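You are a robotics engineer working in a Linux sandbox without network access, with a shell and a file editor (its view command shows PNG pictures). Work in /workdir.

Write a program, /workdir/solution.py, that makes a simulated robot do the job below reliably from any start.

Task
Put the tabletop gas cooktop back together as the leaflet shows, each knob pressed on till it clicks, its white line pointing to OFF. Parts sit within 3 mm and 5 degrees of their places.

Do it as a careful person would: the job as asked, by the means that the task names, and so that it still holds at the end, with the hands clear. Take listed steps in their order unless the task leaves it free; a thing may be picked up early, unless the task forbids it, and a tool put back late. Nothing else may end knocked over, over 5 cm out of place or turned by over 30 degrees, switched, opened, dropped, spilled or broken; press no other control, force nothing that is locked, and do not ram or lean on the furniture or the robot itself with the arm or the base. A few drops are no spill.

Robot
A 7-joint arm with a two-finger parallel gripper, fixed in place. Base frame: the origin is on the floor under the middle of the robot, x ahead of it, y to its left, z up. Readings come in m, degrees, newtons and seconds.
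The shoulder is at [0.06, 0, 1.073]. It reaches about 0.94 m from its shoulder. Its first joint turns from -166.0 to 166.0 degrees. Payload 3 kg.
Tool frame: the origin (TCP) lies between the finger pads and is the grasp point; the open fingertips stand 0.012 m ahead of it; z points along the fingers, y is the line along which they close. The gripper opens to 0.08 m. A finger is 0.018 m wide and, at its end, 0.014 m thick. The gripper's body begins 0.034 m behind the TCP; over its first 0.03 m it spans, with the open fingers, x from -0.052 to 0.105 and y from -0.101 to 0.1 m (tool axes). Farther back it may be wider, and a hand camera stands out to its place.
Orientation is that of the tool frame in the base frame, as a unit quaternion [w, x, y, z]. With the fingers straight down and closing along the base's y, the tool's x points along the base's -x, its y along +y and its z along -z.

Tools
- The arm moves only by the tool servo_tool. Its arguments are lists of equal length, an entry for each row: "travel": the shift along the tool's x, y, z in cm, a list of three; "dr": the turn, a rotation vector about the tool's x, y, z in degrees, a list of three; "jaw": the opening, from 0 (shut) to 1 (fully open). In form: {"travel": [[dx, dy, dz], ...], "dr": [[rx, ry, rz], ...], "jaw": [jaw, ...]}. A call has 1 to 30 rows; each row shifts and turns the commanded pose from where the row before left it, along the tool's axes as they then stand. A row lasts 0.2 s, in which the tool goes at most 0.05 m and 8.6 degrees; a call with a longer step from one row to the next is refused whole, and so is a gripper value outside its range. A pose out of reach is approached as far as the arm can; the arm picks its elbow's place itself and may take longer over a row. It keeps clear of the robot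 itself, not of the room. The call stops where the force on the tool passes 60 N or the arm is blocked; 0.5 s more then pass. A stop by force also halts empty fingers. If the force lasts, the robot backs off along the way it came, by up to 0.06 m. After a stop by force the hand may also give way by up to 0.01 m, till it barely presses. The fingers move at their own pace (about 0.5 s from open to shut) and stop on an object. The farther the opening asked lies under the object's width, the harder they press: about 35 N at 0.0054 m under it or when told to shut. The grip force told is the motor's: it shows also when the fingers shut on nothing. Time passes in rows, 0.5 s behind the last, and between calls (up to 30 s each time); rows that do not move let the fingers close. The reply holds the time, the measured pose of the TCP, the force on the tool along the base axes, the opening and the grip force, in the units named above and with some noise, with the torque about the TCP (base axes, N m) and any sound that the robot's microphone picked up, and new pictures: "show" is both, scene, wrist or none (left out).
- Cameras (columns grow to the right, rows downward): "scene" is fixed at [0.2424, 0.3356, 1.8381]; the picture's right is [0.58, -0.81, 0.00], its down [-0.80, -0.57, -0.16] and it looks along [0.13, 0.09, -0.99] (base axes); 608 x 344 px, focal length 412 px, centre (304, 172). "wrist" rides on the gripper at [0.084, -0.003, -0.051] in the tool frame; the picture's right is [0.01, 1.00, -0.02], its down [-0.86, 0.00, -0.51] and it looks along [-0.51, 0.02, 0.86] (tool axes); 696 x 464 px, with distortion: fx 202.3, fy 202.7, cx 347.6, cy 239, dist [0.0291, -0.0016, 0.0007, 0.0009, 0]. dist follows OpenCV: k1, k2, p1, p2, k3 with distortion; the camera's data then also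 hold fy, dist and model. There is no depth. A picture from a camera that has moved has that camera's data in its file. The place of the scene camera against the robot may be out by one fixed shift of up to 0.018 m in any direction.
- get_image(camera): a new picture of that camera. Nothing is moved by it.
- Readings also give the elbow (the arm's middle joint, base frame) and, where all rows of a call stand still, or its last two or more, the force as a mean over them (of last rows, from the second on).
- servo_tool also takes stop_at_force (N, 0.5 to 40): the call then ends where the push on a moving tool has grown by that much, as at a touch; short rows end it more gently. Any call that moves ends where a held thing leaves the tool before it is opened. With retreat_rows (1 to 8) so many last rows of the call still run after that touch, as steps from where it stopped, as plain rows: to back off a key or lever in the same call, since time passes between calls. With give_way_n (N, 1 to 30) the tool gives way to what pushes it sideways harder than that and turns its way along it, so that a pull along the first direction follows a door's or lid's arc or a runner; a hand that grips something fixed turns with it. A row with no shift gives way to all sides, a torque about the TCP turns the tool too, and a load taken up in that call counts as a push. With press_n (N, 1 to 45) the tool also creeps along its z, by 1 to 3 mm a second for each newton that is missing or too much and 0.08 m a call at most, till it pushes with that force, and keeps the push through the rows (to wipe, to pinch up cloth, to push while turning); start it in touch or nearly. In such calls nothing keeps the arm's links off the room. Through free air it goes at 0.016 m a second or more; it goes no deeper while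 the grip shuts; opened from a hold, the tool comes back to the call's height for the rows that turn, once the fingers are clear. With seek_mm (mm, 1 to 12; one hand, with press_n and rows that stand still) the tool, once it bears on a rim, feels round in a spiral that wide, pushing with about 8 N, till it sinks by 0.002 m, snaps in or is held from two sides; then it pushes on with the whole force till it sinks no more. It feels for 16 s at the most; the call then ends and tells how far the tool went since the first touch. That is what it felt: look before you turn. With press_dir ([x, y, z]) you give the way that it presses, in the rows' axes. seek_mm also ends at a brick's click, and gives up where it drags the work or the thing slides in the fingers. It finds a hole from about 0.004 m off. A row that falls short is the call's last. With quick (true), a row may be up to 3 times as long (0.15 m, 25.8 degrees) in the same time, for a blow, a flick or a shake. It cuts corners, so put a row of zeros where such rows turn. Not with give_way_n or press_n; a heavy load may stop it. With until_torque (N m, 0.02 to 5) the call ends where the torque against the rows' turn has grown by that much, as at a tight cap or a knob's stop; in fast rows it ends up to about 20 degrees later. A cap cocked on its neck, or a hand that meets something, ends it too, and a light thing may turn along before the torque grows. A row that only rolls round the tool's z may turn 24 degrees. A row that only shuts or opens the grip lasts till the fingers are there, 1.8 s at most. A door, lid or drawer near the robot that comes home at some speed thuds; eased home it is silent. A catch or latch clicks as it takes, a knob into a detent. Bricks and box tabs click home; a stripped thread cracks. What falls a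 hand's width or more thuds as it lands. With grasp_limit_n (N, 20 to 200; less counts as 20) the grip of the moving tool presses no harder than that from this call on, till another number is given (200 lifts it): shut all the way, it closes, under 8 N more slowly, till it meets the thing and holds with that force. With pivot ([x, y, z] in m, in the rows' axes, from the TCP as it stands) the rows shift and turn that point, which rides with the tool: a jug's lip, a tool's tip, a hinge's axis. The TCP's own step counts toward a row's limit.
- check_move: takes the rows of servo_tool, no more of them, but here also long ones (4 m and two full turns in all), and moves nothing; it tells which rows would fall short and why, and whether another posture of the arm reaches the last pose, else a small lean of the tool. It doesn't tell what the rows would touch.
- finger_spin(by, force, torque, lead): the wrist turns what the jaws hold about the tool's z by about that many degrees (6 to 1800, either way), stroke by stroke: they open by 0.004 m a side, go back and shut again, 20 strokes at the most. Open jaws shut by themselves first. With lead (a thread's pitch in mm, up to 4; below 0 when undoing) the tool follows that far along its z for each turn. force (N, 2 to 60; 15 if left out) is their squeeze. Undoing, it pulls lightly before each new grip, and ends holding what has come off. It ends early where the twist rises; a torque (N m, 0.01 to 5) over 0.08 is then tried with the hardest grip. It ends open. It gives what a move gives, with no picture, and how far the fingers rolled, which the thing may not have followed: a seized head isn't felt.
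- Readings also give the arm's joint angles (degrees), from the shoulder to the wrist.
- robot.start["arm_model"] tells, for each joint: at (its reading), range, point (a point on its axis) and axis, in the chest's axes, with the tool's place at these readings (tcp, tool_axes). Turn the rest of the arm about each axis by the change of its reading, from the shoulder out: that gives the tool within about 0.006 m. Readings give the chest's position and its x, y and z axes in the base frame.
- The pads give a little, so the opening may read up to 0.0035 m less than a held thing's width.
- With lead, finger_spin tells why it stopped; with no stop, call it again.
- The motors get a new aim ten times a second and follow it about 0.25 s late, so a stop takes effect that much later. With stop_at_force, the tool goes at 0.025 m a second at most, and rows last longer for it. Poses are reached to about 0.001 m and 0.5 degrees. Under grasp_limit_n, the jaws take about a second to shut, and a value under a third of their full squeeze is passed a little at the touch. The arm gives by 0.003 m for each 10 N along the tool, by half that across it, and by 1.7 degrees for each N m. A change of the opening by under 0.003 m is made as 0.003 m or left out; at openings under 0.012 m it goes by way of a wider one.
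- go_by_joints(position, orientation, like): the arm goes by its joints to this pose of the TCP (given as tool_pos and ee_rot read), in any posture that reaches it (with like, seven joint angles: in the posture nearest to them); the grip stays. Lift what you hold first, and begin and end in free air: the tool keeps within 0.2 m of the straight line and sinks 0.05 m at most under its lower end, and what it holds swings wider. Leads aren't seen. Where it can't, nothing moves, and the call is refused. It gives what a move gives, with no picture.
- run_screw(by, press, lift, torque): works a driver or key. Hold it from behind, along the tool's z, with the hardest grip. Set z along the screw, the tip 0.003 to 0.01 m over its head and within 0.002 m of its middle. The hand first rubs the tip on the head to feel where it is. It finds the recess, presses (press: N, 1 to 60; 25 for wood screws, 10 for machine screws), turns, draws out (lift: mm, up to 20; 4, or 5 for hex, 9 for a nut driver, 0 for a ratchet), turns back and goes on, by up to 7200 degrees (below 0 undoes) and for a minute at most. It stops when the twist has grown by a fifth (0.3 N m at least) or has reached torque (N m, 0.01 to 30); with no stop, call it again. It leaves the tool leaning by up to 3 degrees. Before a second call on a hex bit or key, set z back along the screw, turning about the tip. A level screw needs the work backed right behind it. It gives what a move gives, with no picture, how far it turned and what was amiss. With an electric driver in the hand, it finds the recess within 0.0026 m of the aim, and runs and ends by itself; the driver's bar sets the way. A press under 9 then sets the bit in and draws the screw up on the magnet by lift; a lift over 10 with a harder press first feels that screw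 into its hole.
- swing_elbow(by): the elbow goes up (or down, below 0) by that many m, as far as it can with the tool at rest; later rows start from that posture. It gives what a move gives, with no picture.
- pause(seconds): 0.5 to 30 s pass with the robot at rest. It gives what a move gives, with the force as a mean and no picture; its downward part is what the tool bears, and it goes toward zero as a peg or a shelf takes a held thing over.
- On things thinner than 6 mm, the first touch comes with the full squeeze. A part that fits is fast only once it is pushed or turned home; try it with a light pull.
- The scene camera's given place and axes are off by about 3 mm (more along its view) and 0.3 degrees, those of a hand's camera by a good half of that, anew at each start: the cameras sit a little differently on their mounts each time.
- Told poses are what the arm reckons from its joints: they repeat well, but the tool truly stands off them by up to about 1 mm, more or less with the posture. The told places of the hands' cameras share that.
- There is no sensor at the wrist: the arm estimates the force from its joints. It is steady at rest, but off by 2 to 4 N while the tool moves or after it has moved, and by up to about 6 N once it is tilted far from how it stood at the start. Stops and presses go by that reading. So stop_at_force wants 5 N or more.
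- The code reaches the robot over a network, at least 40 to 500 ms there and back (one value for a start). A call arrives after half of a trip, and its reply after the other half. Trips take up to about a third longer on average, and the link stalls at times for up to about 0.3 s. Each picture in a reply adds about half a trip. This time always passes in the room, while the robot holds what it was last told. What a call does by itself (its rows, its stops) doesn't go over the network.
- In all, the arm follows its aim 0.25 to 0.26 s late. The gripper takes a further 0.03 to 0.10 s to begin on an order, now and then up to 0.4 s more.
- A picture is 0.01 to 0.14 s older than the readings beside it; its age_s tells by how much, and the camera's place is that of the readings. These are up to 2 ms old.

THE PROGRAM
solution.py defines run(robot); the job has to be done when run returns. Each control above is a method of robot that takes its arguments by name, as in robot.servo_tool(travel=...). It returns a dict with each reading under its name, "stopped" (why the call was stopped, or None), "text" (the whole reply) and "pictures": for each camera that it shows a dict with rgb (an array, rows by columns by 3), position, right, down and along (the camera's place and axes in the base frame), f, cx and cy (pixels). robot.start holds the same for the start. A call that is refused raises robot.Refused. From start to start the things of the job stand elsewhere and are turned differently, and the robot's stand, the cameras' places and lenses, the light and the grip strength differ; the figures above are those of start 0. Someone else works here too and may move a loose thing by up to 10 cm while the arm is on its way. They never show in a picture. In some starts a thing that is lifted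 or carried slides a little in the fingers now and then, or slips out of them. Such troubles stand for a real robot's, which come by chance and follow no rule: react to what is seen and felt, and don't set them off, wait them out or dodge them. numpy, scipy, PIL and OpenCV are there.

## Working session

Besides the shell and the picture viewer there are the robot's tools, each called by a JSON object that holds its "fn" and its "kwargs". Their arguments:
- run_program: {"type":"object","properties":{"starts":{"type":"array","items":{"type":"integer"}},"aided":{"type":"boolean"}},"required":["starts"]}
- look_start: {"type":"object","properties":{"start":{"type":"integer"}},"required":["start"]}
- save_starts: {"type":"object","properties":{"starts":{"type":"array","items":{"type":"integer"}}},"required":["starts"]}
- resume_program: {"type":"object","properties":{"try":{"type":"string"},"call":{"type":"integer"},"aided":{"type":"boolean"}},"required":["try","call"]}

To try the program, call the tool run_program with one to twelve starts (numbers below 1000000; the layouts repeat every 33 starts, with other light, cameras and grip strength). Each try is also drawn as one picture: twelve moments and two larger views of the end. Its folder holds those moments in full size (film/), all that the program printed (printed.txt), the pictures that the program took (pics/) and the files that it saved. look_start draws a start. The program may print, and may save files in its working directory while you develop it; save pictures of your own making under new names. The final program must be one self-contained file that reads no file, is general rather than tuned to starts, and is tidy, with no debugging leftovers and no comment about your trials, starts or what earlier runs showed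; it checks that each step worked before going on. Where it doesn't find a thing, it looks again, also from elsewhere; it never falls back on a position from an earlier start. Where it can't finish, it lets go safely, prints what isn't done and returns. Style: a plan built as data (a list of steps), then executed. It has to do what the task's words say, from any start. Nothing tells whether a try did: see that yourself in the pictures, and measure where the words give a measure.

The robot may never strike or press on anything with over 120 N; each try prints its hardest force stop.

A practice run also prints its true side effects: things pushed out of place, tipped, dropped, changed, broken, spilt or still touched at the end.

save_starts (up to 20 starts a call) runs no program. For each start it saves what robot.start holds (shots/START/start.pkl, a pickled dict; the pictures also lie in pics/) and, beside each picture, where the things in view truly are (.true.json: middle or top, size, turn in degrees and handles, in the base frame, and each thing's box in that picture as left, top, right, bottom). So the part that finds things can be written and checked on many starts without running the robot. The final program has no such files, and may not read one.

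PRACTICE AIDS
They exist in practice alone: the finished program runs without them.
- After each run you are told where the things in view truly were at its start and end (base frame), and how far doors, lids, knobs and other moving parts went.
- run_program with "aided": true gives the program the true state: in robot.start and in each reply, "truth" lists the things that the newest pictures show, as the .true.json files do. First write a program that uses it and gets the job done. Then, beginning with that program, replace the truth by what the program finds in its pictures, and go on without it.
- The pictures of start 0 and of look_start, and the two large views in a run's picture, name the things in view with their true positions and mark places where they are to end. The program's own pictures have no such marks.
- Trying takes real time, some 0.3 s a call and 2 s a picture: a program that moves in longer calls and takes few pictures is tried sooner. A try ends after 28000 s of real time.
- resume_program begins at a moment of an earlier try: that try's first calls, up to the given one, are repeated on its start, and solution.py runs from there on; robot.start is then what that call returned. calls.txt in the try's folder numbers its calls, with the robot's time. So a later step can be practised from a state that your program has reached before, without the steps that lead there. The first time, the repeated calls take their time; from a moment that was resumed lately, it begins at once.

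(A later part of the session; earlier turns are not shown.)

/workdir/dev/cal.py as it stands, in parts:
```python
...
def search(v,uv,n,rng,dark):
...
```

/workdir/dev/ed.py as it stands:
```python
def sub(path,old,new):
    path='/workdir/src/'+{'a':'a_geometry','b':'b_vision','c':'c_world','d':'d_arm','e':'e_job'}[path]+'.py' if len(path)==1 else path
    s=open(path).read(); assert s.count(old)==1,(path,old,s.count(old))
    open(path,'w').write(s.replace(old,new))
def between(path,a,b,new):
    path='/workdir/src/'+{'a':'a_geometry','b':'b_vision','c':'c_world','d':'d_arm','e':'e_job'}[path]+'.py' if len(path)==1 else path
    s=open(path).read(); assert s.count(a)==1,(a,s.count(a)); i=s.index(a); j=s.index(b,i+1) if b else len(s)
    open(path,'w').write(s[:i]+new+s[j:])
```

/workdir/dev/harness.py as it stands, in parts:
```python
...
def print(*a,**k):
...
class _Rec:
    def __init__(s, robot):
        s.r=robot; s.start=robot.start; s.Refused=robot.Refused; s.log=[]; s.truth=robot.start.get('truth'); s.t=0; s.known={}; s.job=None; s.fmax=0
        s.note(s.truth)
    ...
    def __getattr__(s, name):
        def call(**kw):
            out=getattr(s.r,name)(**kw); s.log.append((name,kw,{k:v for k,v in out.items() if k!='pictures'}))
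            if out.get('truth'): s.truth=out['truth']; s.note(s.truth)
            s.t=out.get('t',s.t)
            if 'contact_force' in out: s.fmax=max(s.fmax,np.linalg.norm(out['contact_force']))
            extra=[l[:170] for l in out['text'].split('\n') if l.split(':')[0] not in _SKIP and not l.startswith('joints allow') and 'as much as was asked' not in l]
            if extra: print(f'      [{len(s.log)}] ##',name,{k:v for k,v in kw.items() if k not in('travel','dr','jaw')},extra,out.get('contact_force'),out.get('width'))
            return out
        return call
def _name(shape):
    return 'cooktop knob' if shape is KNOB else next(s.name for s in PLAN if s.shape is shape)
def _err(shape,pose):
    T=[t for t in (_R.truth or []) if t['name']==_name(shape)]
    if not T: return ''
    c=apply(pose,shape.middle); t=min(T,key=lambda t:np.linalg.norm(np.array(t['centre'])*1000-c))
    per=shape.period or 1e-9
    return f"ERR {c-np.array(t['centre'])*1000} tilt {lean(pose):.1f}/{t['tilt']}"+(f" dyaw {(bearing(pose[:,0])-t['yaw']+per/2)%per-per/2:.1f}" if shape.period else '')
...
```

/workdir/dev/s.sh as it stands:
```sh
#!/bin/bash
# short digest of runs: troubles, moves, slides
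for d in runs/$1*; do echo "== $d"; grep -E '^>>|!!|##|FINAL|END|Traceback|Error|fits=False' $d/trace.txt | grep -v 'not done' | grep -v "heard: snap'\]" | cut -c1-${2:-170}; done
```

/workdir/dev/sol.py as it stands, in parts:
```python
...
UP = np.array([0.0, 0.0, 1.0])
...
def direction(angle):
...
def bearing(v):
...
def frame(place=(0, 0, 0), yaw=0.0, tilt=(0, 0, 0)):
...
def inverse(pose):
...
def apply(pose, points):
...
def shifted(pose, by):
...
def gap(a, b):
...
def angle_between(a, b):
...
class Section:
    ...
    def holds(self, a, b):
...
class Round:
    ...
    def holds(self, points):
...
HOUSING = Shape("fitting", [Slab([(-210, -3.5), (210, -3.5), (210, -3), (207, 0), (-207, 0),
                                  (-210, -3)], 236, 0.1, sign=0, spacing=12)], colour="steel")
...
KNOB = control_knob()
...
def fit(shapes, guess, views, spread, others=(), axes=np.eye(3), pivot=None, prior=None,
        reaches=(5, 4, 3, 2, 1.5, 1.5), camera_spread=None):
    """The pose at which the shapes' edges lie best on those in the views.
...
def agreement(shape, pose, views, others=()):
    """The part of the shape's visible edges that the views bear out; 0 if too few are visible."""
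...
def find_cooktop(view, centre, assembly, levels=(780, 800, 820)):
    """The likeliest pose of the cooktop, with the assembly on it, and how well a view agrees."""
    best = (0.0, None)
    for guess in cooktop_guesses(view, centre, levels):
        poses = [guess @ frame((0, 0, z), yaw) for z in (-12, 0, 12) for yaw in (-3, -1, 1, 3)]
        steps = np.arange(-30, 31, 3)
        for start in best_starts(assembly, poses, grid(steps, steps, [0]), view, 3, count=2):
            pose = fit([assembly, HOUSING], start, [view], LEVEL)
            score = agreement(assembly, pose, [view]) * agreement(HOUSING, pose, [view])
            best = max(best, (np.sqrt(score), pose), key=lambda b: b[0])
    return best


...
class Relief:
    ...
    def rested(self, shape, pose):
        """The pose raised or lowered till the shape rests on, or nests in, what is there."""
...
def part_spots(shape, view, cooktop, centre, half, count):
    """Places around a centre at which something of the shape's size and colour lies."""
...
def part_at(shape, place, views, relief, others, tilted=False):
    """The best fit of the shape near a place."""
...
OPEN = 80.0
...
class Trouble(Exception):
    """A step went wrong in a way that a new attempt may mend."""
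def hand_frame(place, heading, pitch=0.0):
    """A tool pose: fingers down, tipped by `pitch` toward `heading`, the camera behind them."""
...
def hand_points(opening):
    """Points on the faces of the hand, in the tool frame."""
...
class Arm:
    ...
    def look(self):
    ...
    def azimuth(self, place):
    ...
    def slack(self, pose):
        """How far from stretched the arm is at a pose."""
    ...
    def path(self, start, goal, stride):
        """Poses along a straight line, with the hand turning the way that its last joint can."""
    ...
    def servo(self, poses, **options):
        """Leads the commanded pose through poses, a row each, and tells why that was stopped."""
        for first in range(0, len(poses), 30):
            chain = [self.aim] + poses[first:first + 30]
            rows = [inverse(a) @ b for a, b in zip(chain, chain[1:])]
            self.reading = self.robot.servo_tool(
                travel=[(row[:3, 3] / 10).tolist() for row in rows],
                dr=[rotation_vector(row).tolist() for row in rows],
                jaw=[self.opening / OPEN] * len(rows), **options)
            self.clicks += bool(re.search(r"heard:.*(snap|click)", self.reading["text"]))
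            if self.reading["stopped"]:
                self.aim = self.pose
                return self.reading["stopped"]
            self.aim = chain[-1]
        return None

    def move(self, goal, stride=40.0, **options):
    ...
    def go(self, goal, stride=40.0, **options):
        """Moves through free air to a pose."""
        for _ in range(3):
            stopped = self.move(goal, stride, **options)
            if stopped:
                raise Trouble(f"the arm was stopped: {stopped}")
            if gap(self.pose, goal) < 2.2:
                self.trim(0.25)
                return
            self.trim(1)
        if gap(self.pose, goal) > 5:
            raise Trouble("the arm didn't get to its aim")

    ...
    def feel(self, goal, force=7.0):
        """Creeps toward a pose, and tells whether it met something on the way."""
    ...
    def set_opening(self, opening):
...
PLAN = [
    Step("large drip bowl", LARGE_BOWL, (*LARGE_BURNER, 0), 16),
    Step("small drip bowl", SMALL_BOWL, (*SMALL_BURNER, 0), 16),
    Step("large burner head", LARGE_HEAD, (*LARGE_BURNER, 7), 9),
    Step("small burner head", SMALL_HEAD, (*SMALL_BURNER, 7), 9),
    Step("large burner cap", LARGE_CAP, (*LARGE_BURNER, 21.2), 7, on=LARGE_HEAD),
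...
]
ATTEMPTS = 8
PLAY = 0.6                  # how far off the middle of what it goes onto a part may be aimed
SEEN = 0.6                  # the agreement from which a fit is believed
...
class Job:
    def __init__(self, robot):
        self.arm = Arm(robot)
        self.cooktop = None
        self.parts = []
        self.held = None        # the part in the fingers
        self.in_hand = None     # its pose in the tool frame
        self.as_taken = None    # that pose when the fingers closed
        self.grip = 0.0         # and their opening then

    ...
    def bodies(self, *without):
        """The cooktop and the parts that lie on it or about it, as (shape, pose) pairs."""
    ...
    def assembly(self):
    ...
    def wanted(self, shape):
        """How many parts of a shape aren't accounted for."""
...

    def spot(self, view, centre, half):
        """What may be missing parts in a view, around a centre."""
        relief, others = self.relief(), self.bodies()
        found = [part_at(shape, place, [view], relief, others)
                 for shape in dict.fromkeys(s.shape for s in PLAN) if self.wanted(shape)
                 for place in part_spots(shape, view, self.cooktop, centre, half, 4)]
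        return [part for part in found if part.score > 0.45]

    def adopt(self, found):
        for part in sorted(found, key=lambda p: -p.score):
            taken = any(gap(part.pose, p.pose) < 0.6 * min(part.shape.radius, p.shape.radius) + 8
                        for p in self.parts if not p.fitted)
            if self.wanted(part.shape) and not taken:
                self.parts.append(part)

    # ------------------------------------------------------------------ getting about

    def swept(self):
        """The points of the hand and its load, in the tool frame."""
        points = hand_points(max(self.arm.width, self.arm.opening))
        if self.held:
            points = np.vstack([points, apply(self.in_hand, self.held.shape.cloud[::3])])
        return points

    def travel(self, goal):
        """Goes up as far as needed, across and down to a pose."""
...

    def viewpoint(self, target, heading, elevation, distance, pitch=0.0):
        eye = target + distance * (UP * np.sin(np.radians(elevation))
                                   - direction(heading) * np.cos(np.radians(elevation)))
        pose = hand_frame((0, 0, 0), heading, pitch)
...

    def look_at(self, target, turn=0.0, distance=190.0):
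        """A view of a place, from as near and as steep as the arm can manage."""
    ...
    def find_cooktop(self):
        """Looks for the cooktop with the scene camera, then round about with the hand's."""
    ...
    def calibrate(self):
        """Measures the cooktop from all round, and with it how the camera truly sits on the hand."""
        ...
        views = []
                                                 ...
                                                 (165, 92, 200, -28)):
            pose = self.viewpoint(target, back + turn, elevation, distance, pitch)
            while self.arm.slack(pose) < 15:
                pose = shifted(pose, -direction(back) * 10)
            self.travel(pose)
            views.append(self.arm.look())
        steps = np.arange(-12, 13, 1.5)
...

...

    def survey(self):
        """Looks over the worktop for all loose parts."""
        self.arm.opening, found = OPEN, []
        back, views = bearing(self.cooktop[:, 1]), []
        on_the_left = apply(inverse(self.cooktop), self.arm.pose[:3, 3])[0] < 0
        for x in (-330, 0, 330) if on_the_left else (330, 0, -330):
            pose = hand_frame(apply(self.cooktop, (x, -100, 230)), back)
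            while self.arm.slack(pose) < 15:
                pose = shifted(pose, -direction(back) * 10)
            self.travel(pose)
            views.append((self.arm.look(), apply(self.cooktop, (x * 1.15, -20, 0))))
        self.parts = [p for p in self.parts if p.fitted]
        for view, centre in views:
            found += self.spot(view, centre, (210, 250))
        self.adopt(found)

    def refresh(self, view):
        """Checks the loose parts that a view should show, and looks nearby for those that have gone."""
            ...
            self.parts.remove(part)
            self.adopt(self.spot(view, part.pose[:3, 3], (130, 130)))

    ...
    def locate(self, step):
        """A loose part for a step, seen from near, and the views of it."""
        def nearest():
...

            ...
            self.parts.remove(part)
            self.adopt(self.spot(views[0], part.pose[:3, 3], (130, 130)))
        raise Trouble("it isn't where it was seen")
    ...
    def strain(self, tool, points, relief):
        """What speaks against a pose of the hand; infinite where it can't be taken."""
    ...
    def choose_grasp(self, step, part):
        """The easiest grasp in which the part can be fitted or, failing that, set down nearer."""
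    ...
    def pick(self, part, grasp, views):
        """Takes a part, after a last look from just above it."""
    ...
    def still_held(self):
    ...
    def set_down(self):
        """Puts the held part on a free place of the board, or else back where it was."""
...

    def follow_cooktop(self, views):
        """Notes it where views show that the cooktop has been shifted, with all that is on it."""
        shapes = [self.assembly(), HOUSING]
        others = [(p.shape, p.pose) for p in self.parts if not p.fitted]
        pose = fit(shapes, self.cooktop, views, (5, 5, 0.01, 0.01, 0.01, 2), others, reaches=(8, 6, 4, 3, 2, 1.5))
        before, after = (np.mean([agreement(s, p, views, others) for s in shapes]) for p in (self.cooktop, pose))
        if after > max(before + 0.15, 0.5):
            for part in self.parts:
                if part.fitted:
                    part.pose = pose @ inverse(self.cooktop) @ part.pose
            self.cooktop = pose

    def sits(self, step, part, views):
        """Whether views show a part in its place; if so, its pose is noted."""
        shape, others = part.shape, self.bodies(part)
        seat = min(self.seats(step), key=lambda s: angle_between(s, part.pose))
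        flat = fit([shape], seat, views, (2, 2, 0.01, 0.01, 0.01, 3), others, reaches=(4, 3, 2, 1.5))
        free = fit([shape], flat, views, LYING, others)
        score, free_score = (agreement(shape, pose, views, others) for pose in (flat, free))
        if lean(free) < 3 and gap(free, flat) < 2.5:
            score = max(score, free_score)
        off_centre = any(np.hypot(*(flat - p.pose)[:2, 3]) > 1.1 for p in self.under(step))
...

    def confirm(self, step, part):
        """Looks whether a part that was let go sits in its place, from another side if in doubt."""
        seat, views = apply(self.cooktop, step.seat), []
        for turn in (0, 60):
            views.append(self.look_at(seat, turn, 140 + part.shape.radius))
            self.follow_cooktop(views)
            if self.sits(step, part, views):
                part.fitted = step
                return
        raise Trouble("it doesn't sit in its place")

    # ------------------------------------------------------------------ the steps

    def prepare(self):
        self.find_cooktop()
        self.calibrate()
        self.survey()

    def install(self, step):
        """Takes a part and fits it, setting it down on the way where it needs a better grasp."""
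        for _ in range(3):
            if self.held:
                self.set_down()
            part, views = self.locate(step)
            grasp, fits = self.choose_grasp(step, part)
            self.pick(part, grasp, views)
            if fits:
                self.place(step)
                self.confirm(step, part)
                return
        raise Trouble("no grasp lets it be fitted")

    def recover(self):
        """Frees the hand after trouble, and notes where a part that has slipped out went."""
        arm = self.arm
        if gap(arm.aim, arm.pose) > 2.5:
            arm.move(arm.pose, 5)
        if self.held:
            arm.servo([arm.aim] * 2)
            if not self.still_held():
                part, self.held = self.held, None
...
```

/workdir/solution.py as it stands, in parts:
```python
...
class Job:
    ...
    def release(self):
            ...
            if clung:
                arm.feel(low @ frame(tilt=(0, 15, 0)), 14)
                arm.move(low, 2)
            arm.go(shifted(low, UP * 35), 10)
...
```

{"fn": "resume_program", "kwargs": {"try": "012_start10", "call": 109, "aided": true}}

```text
start 10: the program ran to its end; ended at 220 s after 10 calls; force stops 0; side effects: none; picture: runs/017_start10/film.png
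truly, at the start (base frame, m): large drip bowl middle [0.371, 0.671, 0.763], turned -57.0 degrees; large burner head middle [0.527, 0.33, 0.764], turned -124.0 degrees; large burner cap middle [0.415, 0.516, 0.762], turned 3.0 degrees; large pan support middle [0.514, 0.776, 0.78], turned -57.0 degrees; small drip bowl middle [0.672, 0.158, 0.763], turned -55.0 degrees; small burner head middle [0.593, 0.28, 0.764], turned 4.0 degrees; small burner cap middle [0.466, 0.452, 0.762], turned -152.0 degrees; small pan support middle [0.911, 0.278, 0.78], turned -155.0 degrees; cooktop knob middle [0.285, 0.751, 0.767], turned 137.0 degrees; cooktop knob middle [0.755, 0.256, 0.767], turned 89.0 degrees
truly, at the end (base frame, m): large drip bowl middle [0.623, 0.584, 0.813], turned -55.0 degrees; large burner head middle [0.623, 0.585, 0.821], turned -107.0 degrees; large burner cap middle [0.415, 0.516, 0.762], turned 3.0 degrees; large pan support middle [0.514, 0.776, 0.78], turned -57.0 degrees; small drip bowl middle [0.743, 0.401, 0.813], turned -52.0 degrees; small burner head middle [0.743, 0.401, 0.821], turned 7.0 degrees; small burner cap middle [0.466, 0.451, 0.762], turned -152.0 degrees; small pan support middle [0.911, 0.278, 0.78], turned -155.0 degrees; cooktop knob middle [0.285, 0.751, 0.767], turned 137.0 degrees; cooktop knob middle [0.755, 0.256, 0.767], turned 89.0 degrees; tabletop gas cooktop middle [0.658, 0.483, 0.787], turned -57.0 degrees; cooktop board middle [0.62, 0.457, 0.75], turned -57.0 degrees; cooktop leaflet middle [0.924, 0.621, 0.879], turned -56.0 degrees
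cam z 882.261137943527 898.5873377354606
[741.4 401.6 831. ] w 49.6 F [-2.7, 2.8, -1.1] ([0.744, 0.398, 0.822], 0) [0.659, 0.481] [-0.001, -0.282, 0.959, 0.001]  [-0. -0. -0.]
[742.2 400.6 866. ] w 49.8 F [-0.2, -0.5, -1.1] ([0.745, 0.397, 0.857], 0) [0.659, 0.481] [-0.001, -0.282, 0.959, 0.001]  [ 0. -0.  0.]
[742.2 400.7 866.2] w 42.6 F [0.1, -0.8, 0.0] ([0.743, 0.4, 0.857], 0) [0.659, 0.481] [-0.001, -0.282, 0.959, 0.001]  [0. 0. 0.]
[742.6 400.3 830.3] w 42.6 F [1.1, -0.8, 0.7] ([0.744, 0.4, 0.821], 0) [0.659, 0.481] [-0.001, -0.282, 0.959, 0.0]  [0. 0. 0.]
[743.6 399.1 830.7] w 49.3 F [2.8, -3.2, -0.2] ([0.743, 0.401, 0.821], 0) [0.658, 0.483] [0.0, -0.282, 0.96, -0.002]  [-0.  0.  0.]
[744.8 399.7 831.7] w 49.4 F [0.2, 1.6, -0.4] ([0.743, 0.401, 0.821], 0) [0.658, 0.483] [-0.022, -0.281, 0.959, -0.006] ['out of reach, approached as far as the arm can: row 2 (row 2: the arm is stretched; short by 0.001 m and 5.0 degrees)', "joints allow a turn about the tool's z of: [120.0, -210.0]", "stopped in row 2: the force on the tool changed by as much as was asked; the commanded pose now lies on the row's line, as far along as the tool got"] [ 0. 15. -0.]
[741.5 400.3 830.2] w 49.4 F [-0.1, 0.4, -0.9] ([0.743, 0.401, 0.821], 0) [0.658, 0.483] [-0.004, -0.281, 0.96, 0.0] ["joints allow a turn about the tool's z of: [130.0, -220.0]"] [ 0.  -2.5 -0.1]
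[741.8 400.5 865.7] w 49.4 F [-0.1, 0.1, -1.3] ([0.743, 0.401, 0.821], 0) [0.658, 0.483] [-0.004, -0.281, 0.96, 0.0]  [-0.  0.  0.]
[741.8 400.5 865.5] w 0.0 F [0.0, 0.1, -1.4] ([0.743, 0.401, 0.821], 0) [0.658, 0.483] [-0.004, -0.281, 0.96, 0.0]  [-0. -0. -0.]
```

```bash
cd /workdir && python - <<'E'
import sys; sys.path.insert(0,'dev')
from ed import *
sub('d','''            self.aim = chain[-1]
''','''            self.aim = self.pose if "out of reach" in self.reading["text"] else chain[-1]
''')
sub('d','''            if gap(self.pose, goal) < 2.2:
''','''            if gap(self.pose, goal) < 2.2 and angle_between(self.pose, goal) < 1.2:
''')
sub('d','''        if gap(self.pose, goal) > 5:
''','''        if gap(self.pose, goal) > 5 or angle_between(self.pose, goal) > 4:
''')
sub('e','''                arm.feel(low @ frame(tilt=(0, 15, 0)), 14)
''','''                points, relief = hand_points(arm.opening), self.relief()
                rocked = [low @ frame(tilt=(0, angle, 0)) for angle in (15, -15, -8, 8)]
                arm.feel(min(rocked, key=lambda pose: self.strain(pose, points, relief) > 12), 14)
''')
between('e','    def spot(self','    # ------------------------------------------------------------------ getting about','''    def search(self, sights, half):
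        """Takes up the missing parts that show around the centres of (view, centre) pairs."""
        relief, others, found = self.relief(), self.bodies(), []
        for shape in dict.fromkeys(s.shape for s in PLAN if self.wanted(s.shape)):
            spots = [(place, view) for view, centre in sights
                     for place in part_spots(shape, view, self.cooktop, centre, half, 4)]
            for tilted in (False, True):
                if not any(p.shape is shape and p.score > SEEN + 0.1 and self.vacant(p) for p in found):
                    found += [part_at(shape, place, [view], relief, others, tilted) for place, view in spots]
        for part in sorted(found, key=lambda p: -p.score):
            if part.score > SEEN - 0.15 and self.wanted(part.shape) and self.vacant(part):
                self.parts.append(part)

    def vacant(self, part):
        """Whether no known loose part lies where this one seems to."""
        return all(gap(part.pose, p.pose) > 0.6 * min(part.shape.radius, p.shape.radius) + 8
                   for p in self.parts if not p.fitted)

''')
between('e','    def survey(self','    def refresh(','''    def survey(self):
        """Looks over the worktop for all loose parts, each time from other places."""
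        aside, ahead, height, turn = next(self.vantages)
        back, sights = bearing(self.cooktop[:, 1]), []
        on_the_left = apply(inverse(self.cooktop), self.arm.pose[:3, 3])[0] < 0
        self.arm.opening = OPEN
        for x in (-330, 0, 330) if on_the_left else (330, 0, -330):
            pose = hand_frame(apply(self.cooktop, (x + aside, ahead, height)), back + turn)
            self.travel(self.within_reach(pose))
            sights.append((self.arm.look(), apply(self.cooktop, (x * 1.15, -20, 0))))
        self.parts = [p for p in self.parts if p.fitted]
        self.search(sights, (210, 250))

''')
sub('e','''            pose = self.viewpoint(target, back + turn, elevation, distance, pitch)
            while self.arm.slack(pose) < 15:
                pose = shifted(pose, -direction(back) * 10)
            self.travel(pose)
''','''            self.travel(self.within_reach(self.viewpoint(target, back + turn, elevation, distance, pitch)))
''')
sub('e','''    def viewpoint(self''','''    def within_reach(self, pose):
        """The pose drawn toward the robot as far as it has to be."""
        while self.arm.slack(pose) < 15:
            pose = shifted(pose, -10 * direction(self.arm.azimuth(pose[:3, 3])))
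        return pose

    def viewpoint(self''')
sub('e','self.adopt(self.spot(view, part.pose[:3, 3], (130, 130)))','self.search([(view, part.pose[:3, 3])], (130, 130))')
sub('e','self.adopt(self.spot(views[0], part.pose[:3, 3], (130, 130)))','self.search([(views[0], part.pose[:3, 3])], (130, 130))')
sub('e','''        self.parts = []
''','''        self.parts = []
        self.vantages = itertools.cycle(VANTAGES)
''')
sub('e','''ATTEMPTS = 8
''','''ATTEMPTS = 12
VANTAGES = [(0, -100, 230, 0), (50, -40, 180, 45), (-50, -40, 180, -45), (0, -170, 170, 0)]   # x, y, z, turn
''')
between('e','    def follow_cooktop(self','    def sits(','''    def follow_cooktop(self, views):
        """Notes it where views show that the cooktop has been shifted, with all that is on it."""
        shapes = [self.assembly(), HOUSING]
        others = [(p.shape, p.pose) for p in self.parts if not p.fitted]

        def score(pose):
            return np.mean([agreement(shape, pose, views, others) for shape in shapes])

        starts, before = [self.cooktop], score(self.cooktop)
        if before < 0.3:
            found = find_cooktop(views[-1], self.cooktop[:3, 3], shapes[0], self.cooktop[2:3, 3])[1]
            starts.append(shifted(found, UP * (self.cooktop - found)[2, 3]))
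        pose = max((fit(shapes, start, views, (5, 5, 0.01, 0.01, 0.01, 2), others, reaches=(8, 6, 4, 3, 2, 1.5))
                    for start in starts), key=score)
        if score(pose) > max(before + 0.15, 0.5):
            for part in self.parts:
                if part.fitted:
                    part.pose = pose @ inverse(self.cooktop) @ part.pose
            self.cooktop = pose

''')
sub('b','    best = (0.0, None)\n','    best = (0.0, frame(centre))\n')
between('e','    def confirm(self',None,'''    def confirm(self, step, part):
        """Looks whether a part sits in its place, from other sides if in doubt."""
        views, part.fitted = [], None
        for turn in (0, 60, -60):
            views.append(self.look_at(apply(self.cooktop, step.seat), turn, 140 + part.shape.radius))
            self.follow_cooktop(views)
            if self.sits(step, part, views):
                part.fitted = step
                return
        if not step.clicks:
            raise Trouble("it doesn't sit in its place")
        part.fitted = step      # pulling it off again could lift the cooktop
        print(f"{step.name}: it has clicked, but isn't seen to sit right")

    # ------------------------------------------------------------------ the steps

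    def prepare(self):
        self.find_cooktop()
        self.calibrate()
        self.survey()

    def install(self, step):
        """Takes a part and fits it, setting it down on the way where it needs a better grasp."""
        for _ in range(3):
            if self.held:
                self.set_down()
                self.follow_cooktop([self.look_at(apply(self.cooktop, step.seat))])
            part, views = self.locate(step)
            grasp, fits = self.choose_grasp(step, part)
            self.pick(part, grasp, views)
            if fits:
                self.place(step)
                self.confirm(step, part)
                return
        raise Trouble("no grasp lets it be fitted")

    def ensure(self, step):
        """Does a step or, where it has been done, looks whether it still holds."""
        part = next((p for p in self.parts if p.fitted is step), None)
        if part:
            self.confirm(step, part)
        else:
            self.install(step)

    def recover(self):
        """Frees the hand after trouble, and notes where a part that has slipped out went."""
        arm = self.arm
        if gap(arm.aim, arm.pose) > 2.5:
            arm.move(arm.pose, 5)
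        if self.held:
            arm.set_opening(0)
            if not self.still_held():
                part, self.held = self.held, None
                part.pose = self.relief(part).rested(part.shape, arm.pose @ self.in_hand)
        if self.cooktop is not None and arm.pose[2, 3] < self.cooktop[2, 3] + 80:
            arm.move(shifted(arm.pose, UP * 30), 8, stop_at_force=15)

    def attempt(self, name, action, *arguments):
        """Does something, anew after each trouble, and tells whether it worked."""
        for number in range(ATTEMPTS):
            try:
                if number:
                    self.recover()
                action(*arguments)
                return True
            except (Trouble, self.arm.robot.Refused) as trouble:
                print(f"{name}: {trouble}")
        return False

    def open_steps(self):
        return [step for step in PLAN if not any(p.fitted is step for p in self.parts)]

    def withdraw(self):
        """Puts down what is still held and takes the hand clear."""
        arm = self.arm
        if self.held:
            try:
                self.set_down()
            except Trouble:
                arm.move(shifted(arm.pose, -UP * 200), 5, stop_at_force=8)
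                arm.set_opening(self.grip + 14)
                self.held = None
        if self.cooktop is not None:
            self.travel(self.within_reach(hand_frame(apply(self.cooktop, (0, -200, 230)),
                                                     bearing(self.cooktop[:, 1]))))


def run(robot):
    job = Job(robot)
    if job.attempt("finding the cooktop", job.prepare):
        for step in PLAN + LAST_LOOK:
            if not job.attempt(step.name, job.ensure, step):
                break
    job.attempt("withdrawing", job.withdraw)
    for step in job.open_steps():
        print(f"not done: {step.name}")
''')
sub('e','ATTEMPTS = 12','LAST_LOOK = [step for step in PLAN if step.shape.kind == "support"]     # these lie loosely on top\nATTEMPTS = 12')
H='/workdir/dev/harness.py'
sub(H,'''        def call(**kw):
''','''        def call(**kw):
            import sys
            if _DROP and name=='servo_tool' and s.job and s.job.held and not s.busy and kw['jaw'][0]==0 and 'stop_at_force' not in kw:
                f=sys._getframe(1); st=[]
                while f: st.append(f.f_code.co_name); f=f.f_back
                key=id(s.job.held); n=len(kw['jaw'])
                if 'travel' in st and 'place' in st and n>3 and s.dropped.count(s.job.held.shape)<(2 if s.job.held.shape is KNOB else 1):
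                    s.dropped.append(s.job.held.shape)
                    if s.rng.random()<_DROP:
                        s.busy=True; k=int(s.rng.integers(0,n)); m=min(n,k+2)
                        call(travel=kw['travel'][:m],dr=kw['dr'][:m],jaw=[0]*k+[min(1,(s.job.grip+14)/80)]*(m-k))
                        out=dict(call(travel=[[0,0,0]]*3,dr=[[0,0,0]]*3,jaw=[0]*3)); s.busy=False
                        T=[t for t in s.truth or [] if t['name']==_name(s.job.held.shape)]
                        print(f'      [{len(s.log)}] !!DROP',_name(s.job.held.shape),f'{k}/{n}',[(str(apply(inverse(s.job.cooktop),np.array(t['centre'])*1000).round()),t['tilt']) for t in T])
                        out['stopped']='injected drop'; return out
''')
sub(H,'s.job=None; s.fmax=0','s.job=None; s.fmax=0; s.busy=False; s.dropped=[]; s.rng=np.random.default_rng()')
sub(H,'_OUT=[]\n','_OUT=[]\n_DROP=0\n')
E
cat > build.sh <<'E'
#!/bin/bash
cd /workdir; cat src/[a-e]_*.py > dev/sol.py
cat dev/sol.py dev/harness.py > dev/solh.py
if [ "$1" = final ]; then cp dev/sol.py solution.py; else sed "s/^_DROP=0/_DROP=${1:-0}/" dev/solh.py > solution.py; fi
E
./build.sh; cd dev; python -c "import solh"
```

```text
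(no output)
```

{"fn": "run_program", "kwargs": {"starts": [1,4,10,39], "aided": true}}

```text
start 1: the program ran to its end; ended at 529 s after 346 calls; force stops 0; side effects: none; picture: runs/018_start1/film.png
truly, at the start (base frame, m): large drip bowl middle [0.574, 0.509, 0.76], turned -80.0 degrees; large burner head middle [0.523, 0.333, 0.761], turned -12.0 degrees; large burner cap middle [0.605, 0.126, 0.758], turned -26.0 degrees; large pan support middle [0.747, 0.549, 0.777], turned -80.0 degrees; small drip bowl middle [0.682, -0.246, 0.76], turned -70.0 degrees; small burner head middle [0.602, 0.038, 0.761], turned 104.0 degrees; small burner cap middle [0.565, 0.252, 0.758], turned -114.0 degrees; small pan support middle [0.916, -0.176, 0.777], turned -124.0 degrees; cooktop knob middle [0.569, 0.624, 0.764], turned -72.0 degrees; cooktop knob middle [0.708, -0.149, 0.764], turned 111.0 degrees
truly, at the end (base frame, m): large drip bowl middle [0.772, 0.331, 0.81], turned -85.0 degrees; large burner head middle [0.772, 0.33, 0.818], turned 57.0 degrees; large burner cap middle [0.771, 0.329, 0.829], turned -2.0 degrees; large pan support middle [0.773, 0.331, 0.827], turned -80.0 degrees; small drip bowl middle [0.809, 0.115, 0.81], turned -45.0 degrees; small burner head middle [0.809, 0.114, 0.818], turned 117.0 degrees; small burner cap middle [0.809, 0.113, 0.829], turned -89.0 degrees; small pan support middle [0.809, 0.115, 0.827], turned -170.0 degrees; cooktop knob middle [0.666, 0.251, 0.816], turned -80.0 degrees; cooktop knob middle [0.681, 0.162, 0.816], turned -80.0 degrees; tabletop gas cooktop middle [0.764, 0.222, 0.784], turned -80.0 degrees; cooktop board middle [0.718, 0.214, 0.747], turned -80.0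 degrees; cooktop leaflet middle [1.036, 0.269, 0.875], turned -87.0 degrees
FINAL OK 1.4/-1 1.7/-1 1.2/-1 0.9/-1 1.2/-1 0.8/-1 2.3/-1/y0 1.7/-1/y0 1.2/-1/y0 0.9/-1/y0 clicks 2
END cpu 32 calls 346 t 529 fmax 43

start 4: the program ran to its end; ended at 379 s after 306 calls; force stops 0; side effects: none; picture: runs/018_start4/film.png
truly, at the start (base frame, m): large drip bowl middle [0.494, 0.497, 0.766], turned -79.0 degrees; large burner head middle [0.502, 0.313, 0.767], turned 23.0 degrees; large burner cap middle [0.526, 0.134, 0.764], turned -153.0 degrees; large pan support middle [0.666, 0.54, 0.783], turned -79.0 degrees; small drip bowl middle [0.595, -0.129, 0.766], turned 58.0 degrees; small burner head middle [0.538, 0.008, 0.767], turned 150.0 degrees; small burner cap middle [0.505, 0.219, 0.764], turned 60.0 degrees; small pan support middle [0.809, -0.205, 0.783], turned -158.0 degrees; cooktop knob middle [0.516, 0.621, 0.77], turned -11.0 degrees; cooktop knob middle [0.65, -0.267, 0.766], turned 101.0 degrees
truly, at the end (base frame, m): large drip bowl middle [0.695, 0.321, 0.816], turned -112.0 degrees; large burner head middle [0.695, 0.322, 0.824], turned 109.0 degrees; large burner cap middle [0.695, 0.322, 0.835], turned -126.0 degrees; large pan support middle [0.695, 0.321, 0.833], turned -79.0 degrees; small drip bowl middle [0.737, 0.105, 0.816], turned 84.0 degrees; small burner head middle [0.736, 0.105, 0.824], turned 161.0 degrees; small burner cap middle [0.736, 0.105, 0.835], turned 41.0 degrees; small pan support middle [0.737, 0.106, 0.833], turned -169.0 degrees; cooktop knob middle [0.59, 0.24, 0.822], turned -79.0 degrees; cooktop knob middle [0.607, 0.152, 0.822], turned -79.0 degrees; tabletop gas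 cooktop middle [0.689, 0.213, 0.79], turned -79.0 degrees; cooktop board middle [0.644, 0.205, 0.753], turned -79.0 degrees; cooktop leaflet middle [0.95, 0.248, 0.881], turned -78.0 degrees
FINAL OK 1.7/-1 2.0/-1 0.7/-1 2.6/-1 0.7/-2 2.6/-2 1.7/-1/y-0 1.2/-1/y-0 1.4/-1/y-0 1.6/-1/y-0 clicks 2
END cpu 28 calls 306 t 379 fmax 45

start 10: the program ran to its end; ended at 176 s after 93 calls; force stops 0; side effects: none; picture: runs/018_start10/film.png
truly, at the start (base frame, m): large drip bowl middle [0.371, 0.671, 0.763], turned -57.0 degrees; large burner head middle [0.527, 0.33, 0.764], turned -124.0 degrees; large burner cap middle [0.415, 0.516, 0.762], turned 3.0 degrees; large pan support middle [0.514, 0.776, 0.78], turned -57.0 degrees; small drip bowl middle [0.672, 0.158, 0.763], turned -55.0 degrees; small burner head middle [0.593, 0.28, 0.764], turned 4.0 degrees; small burner cap middle [0.466, 0.452, 0.762], turned -152.0 degrees; small pan support middle [0.911, 0.278, 0.78], turned -155.0 degrees; cooktop knob middle [0.285, 0.751, 0.767], turned 137.0 degrees; cooktop knob middle [0.755, 0.256, 0.767], turned 89.0 degrees
truly, at the end (base frame, m): large drip bowl middle [0.625, 0.584, 0.813], turned -55.0 degrees; large burner head middle [0.626, 0.585, 0.821], turned -121.0 degrees; large burner cap middle [0.415, 0.516, 0.762], turned 3.0 degrees; large pan support middle [0.514, 0.776, 0.78], turned -57.0 degrees; small drip bowl middle [0.745, 0.399, 0.813], turned -52.0 degrees; small burner head middle [0.593, 0.28, 0.764], turned 4.0 degrees; small burner cap middle [0.466, 0.452, 0.762], turned -152.0 degrees; small pan support middle [0.911, 0.278, 0.78], turned -155.0 degrees; cooktop knob middle [0.285, 0.751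, 0.767], turned 137.0 degrees; cooktop knob middle [0.755, 0.256, 0.767], turned 89.0 degrees; tabletop gas cooktop middle [0.661, 0.482, 0.787], turned -57.0 degrees; cooktop board middle [0.62, 0.458, 0.75], turned -57.0 degrees
FINAL BAD 0.9/0 1.6/0 0.6/0 191.6/-57 221.6/-71 282.5/-71 221.7/-50/y1 206.5/-50/y-7 291.3/-52/y147 203.3/-52/y147 clicks 0
END cpu 18 calls 93 t 175 fmax 3

start 39: the program ran to its end; ended at 580 s after 381 calls; force stops 0; side effects: none; picture: runs/018_start39/film.png
truly, at the start (base frame, m): large drip bowl middle [0.092, 0.695, 0.753], turned -35.0 degrees; large burner head middle [0.179, 0.575, 0.754], turned -66.0 degrees; large burner cap middle [0.359, 0.466, 0.752], turned -88.0 degrees; large pan support middle [0.185, 0.846, 0.77], turned -35.0 degrees; small drip bowl middle [0.668, 0.271, 0.753], turned 86.0 degrees; small burner head middle [0.304, 0.515, 0.754], turned 81.0 degrees; small burner cap middle [0.451, 0.371, 0.752], turned -24.0 degrees; small pan support middle [0.794, 0.486, 0.77], turned 47.0 degrees; cooktop knob middle [-0.025, 0.779, 0.755], turned -115.0 degrees; cooktop knob middle [0.637, 0.442, 0.757], turned 93.0 degrees; cooktop board middle [0.403, 0.59, 0.74], turned -35.0 degrees; tabletop gas cooktop middle [0.429, 0.628, 0.777], turned -35.0 degrees
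truly, at the end (base frame, m): large drip bowl middle [0.359, 0.708, 0.803], turned -55.0 degrees; large burner head middle [0.358, 0.71, 0.811], turned 19.0 degrees; large burner cap middle [0.358, 0.71, 0.823], turned 176.0 degrees; large pan support middle [0.359, 0.709, 0.82], turned -35.0 degrees; small drip bowl middle [0.539, 0.582, 0.803], turned 109.0 degrees; small burner head middle [0.538, 0.582, 0.811], turned 60.0 degrees; small burner cap middle [0.538, 0.581, 0.823], turned -45.0 degrees; small pan support middle [0.539, 0.582, 0.82], turned 55.0 degrees; cooktop knob middle [0.413, 0.526, 0.81], turned -35.0 degrees; cooktop knob middle [0.339, 0.578, 0.81], turned -36.0 degrees; tabletop gas cooktop middle [0.429, 0.627, 0.777], turned -35.0 degrees; cooktop board middle [0.403, 0.59, 0.74], turned -35.0 degrees
FINAL OK 0.9/-1 1.4/-1 2.3/-1 1.0/-1 2.3/-1 0.0/-1 1.6/-1/y0 1.4/-1/y0 1.3/-1/y-1 1.2/-1/y0 clicks 2
END cpu 32 calls 381 t 580 fmax 45
```

```bash
cd /workdir && dev/s.sh 018 150 | uniq | head -50; tail -22 runs/018_start10/trace.txt | grep -v "not done" | uniq | cut -c1-170 | head -8
```

```text
== runs/018_start1
>> [193] large pan support: it doesn't sit in its place
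>> [320] large pan support: it doesn't sit in its place
FINAL OK 1.4/-1 1.7/-1 1.2/-1 0.9/-1 1.2/-1 0.8/-1 2.3/-1/y0 1.7/-1/y0 1.2/-1/y0 0.9/-1/y0 clicks 2
END cpu 32 calls 346 t 529 fmax 43
== runs/018_start10
  [46 t=98 cpu=0.1] follow_cooktop 0.23 0.44 0.75 0.72 seen [1.7 1.9] yaw -0.58 !!FOLLOWED
>> [90] small burner head: the camera can't be brought to the place
FINAL BAD 0.9/0 1.6/0 0.6/0 191.6/-57 221.6/-71 282.5/-71 221.7/-50/y1 206.5/-50/y-7 291.3/-52/y147 203.3/-52/y147 clicks 0
END cpu 18 calls 93 t 175 fmax 3
== runs/018_start39
  [73 t=122 cpu=0.1] follow_cooktop 0.39 0.49 0.72 0.75 seen [-1.8  0.3] yaw 0.09 !!FOLLOWED
      [77] !!MOVED large burner head [0.179, 0.575, 0.754] 0 -> [0.17, 0.604, 0.754] 0
>> [78] large burner head: it has been moved
  [103 t=166 cpu=0.1] follow_cooktop 0.15 0.60 0.54 0.67 seen [ 1.2 -1. ] yaw -0.61 !!FOLLOWED
  [136 t=209 cpu=0.1] follow_cooktop 0.19 0.55 0.44 0.73 seen [-1.1  0.9] yaw 0.37 !!FOLLOWED
  [158 t=243 cpu=0.1] follow_cooktop 0.24 0.37 0.58 0.80 seen [ 1.5 -1.7] yaw -0.47 !!FOLLOWED
  [181 t=276 cpu=0.1] follow_cooktop 0.30 0.44 0.73 0.81 seen [-1.8  1.1] yaw 0.45 !!FOLLOWED
>> [236] small pan support: it doesn't sit in its place
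>> [262] small pan support: it doesn't sit in its place
  [320 t=484 cpu=0.1] choose_grasp w=32 cost 3.0 fits=False at [ 1.  -0.  24.4] twist -26 tilt 26 slack 25
  [376 t=570 cpu=0.1] follow_cooktop 0.50 0.49 0.69 0.66 seen [ 1.2 -0.3] yaw 0.27 !!FOLLOWED
FINAL OK 0.9/-1 1.4/-1 2.3/-1 1.0/-1 2.3/-1 0.0/-1 1.6/-1/y0 1.4/-1/y0 1.3/-1/y-1 1.2/-1/y0 clicks 2
END cpu 32 calls 381 t 580 fmax 45
== runs/018_start4
  [68 t=103 cpu=0.1] follow_cooktop 0.50 0.53 0.74 0.65 seen [ 0.2 -1.1] yaw -0.01 !!FOLLOWED
  [240 t=295 cpu=0.1] follow_cooktop 0.40 0.56 0.70 0.56 seen [-0.6  1.8] yaw -0.16 !!FOLLOWED
      [261] ## servo_tool {'press_n': 10, 'seek_mm': 3} ['the tool went since the first touch: [-0.0005, 0.0001, -0.0084]', 'stopped in row 3: it sank
>> [282] small pan support: it doesn't sit in its place
FINAL OK 1.7/-1 2.0/-1 0.7/-1 2.6/-1 0.7/-2 2.6/-2 1.7/-1/y-0 1.2/-1/y-0 1.4/-1/y-0 1.6/-1/y-0 clicks 2
END cpu 28 calls 306 t 379 fmax 45
  [90 t=170 cpu=0.0] sits large burner head True 0.86 off [-0.2 -0.3 -0. ] ERR [-0.6 -0.5 -0.2] tilt 0.0/0
>> [90] small burner head: the camera can't be brought to the place
FINAL BAD 0.9/0 1.6/0 0.6/0 191.6/-57 221.6/-71 282.5/-71 221.7/-50/y1 206.5/-50/y-7 291.3/-52/y147 203.3/-52/y147 clicks 0
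END cpu 18 calls 93 t 175 fmax 3
```

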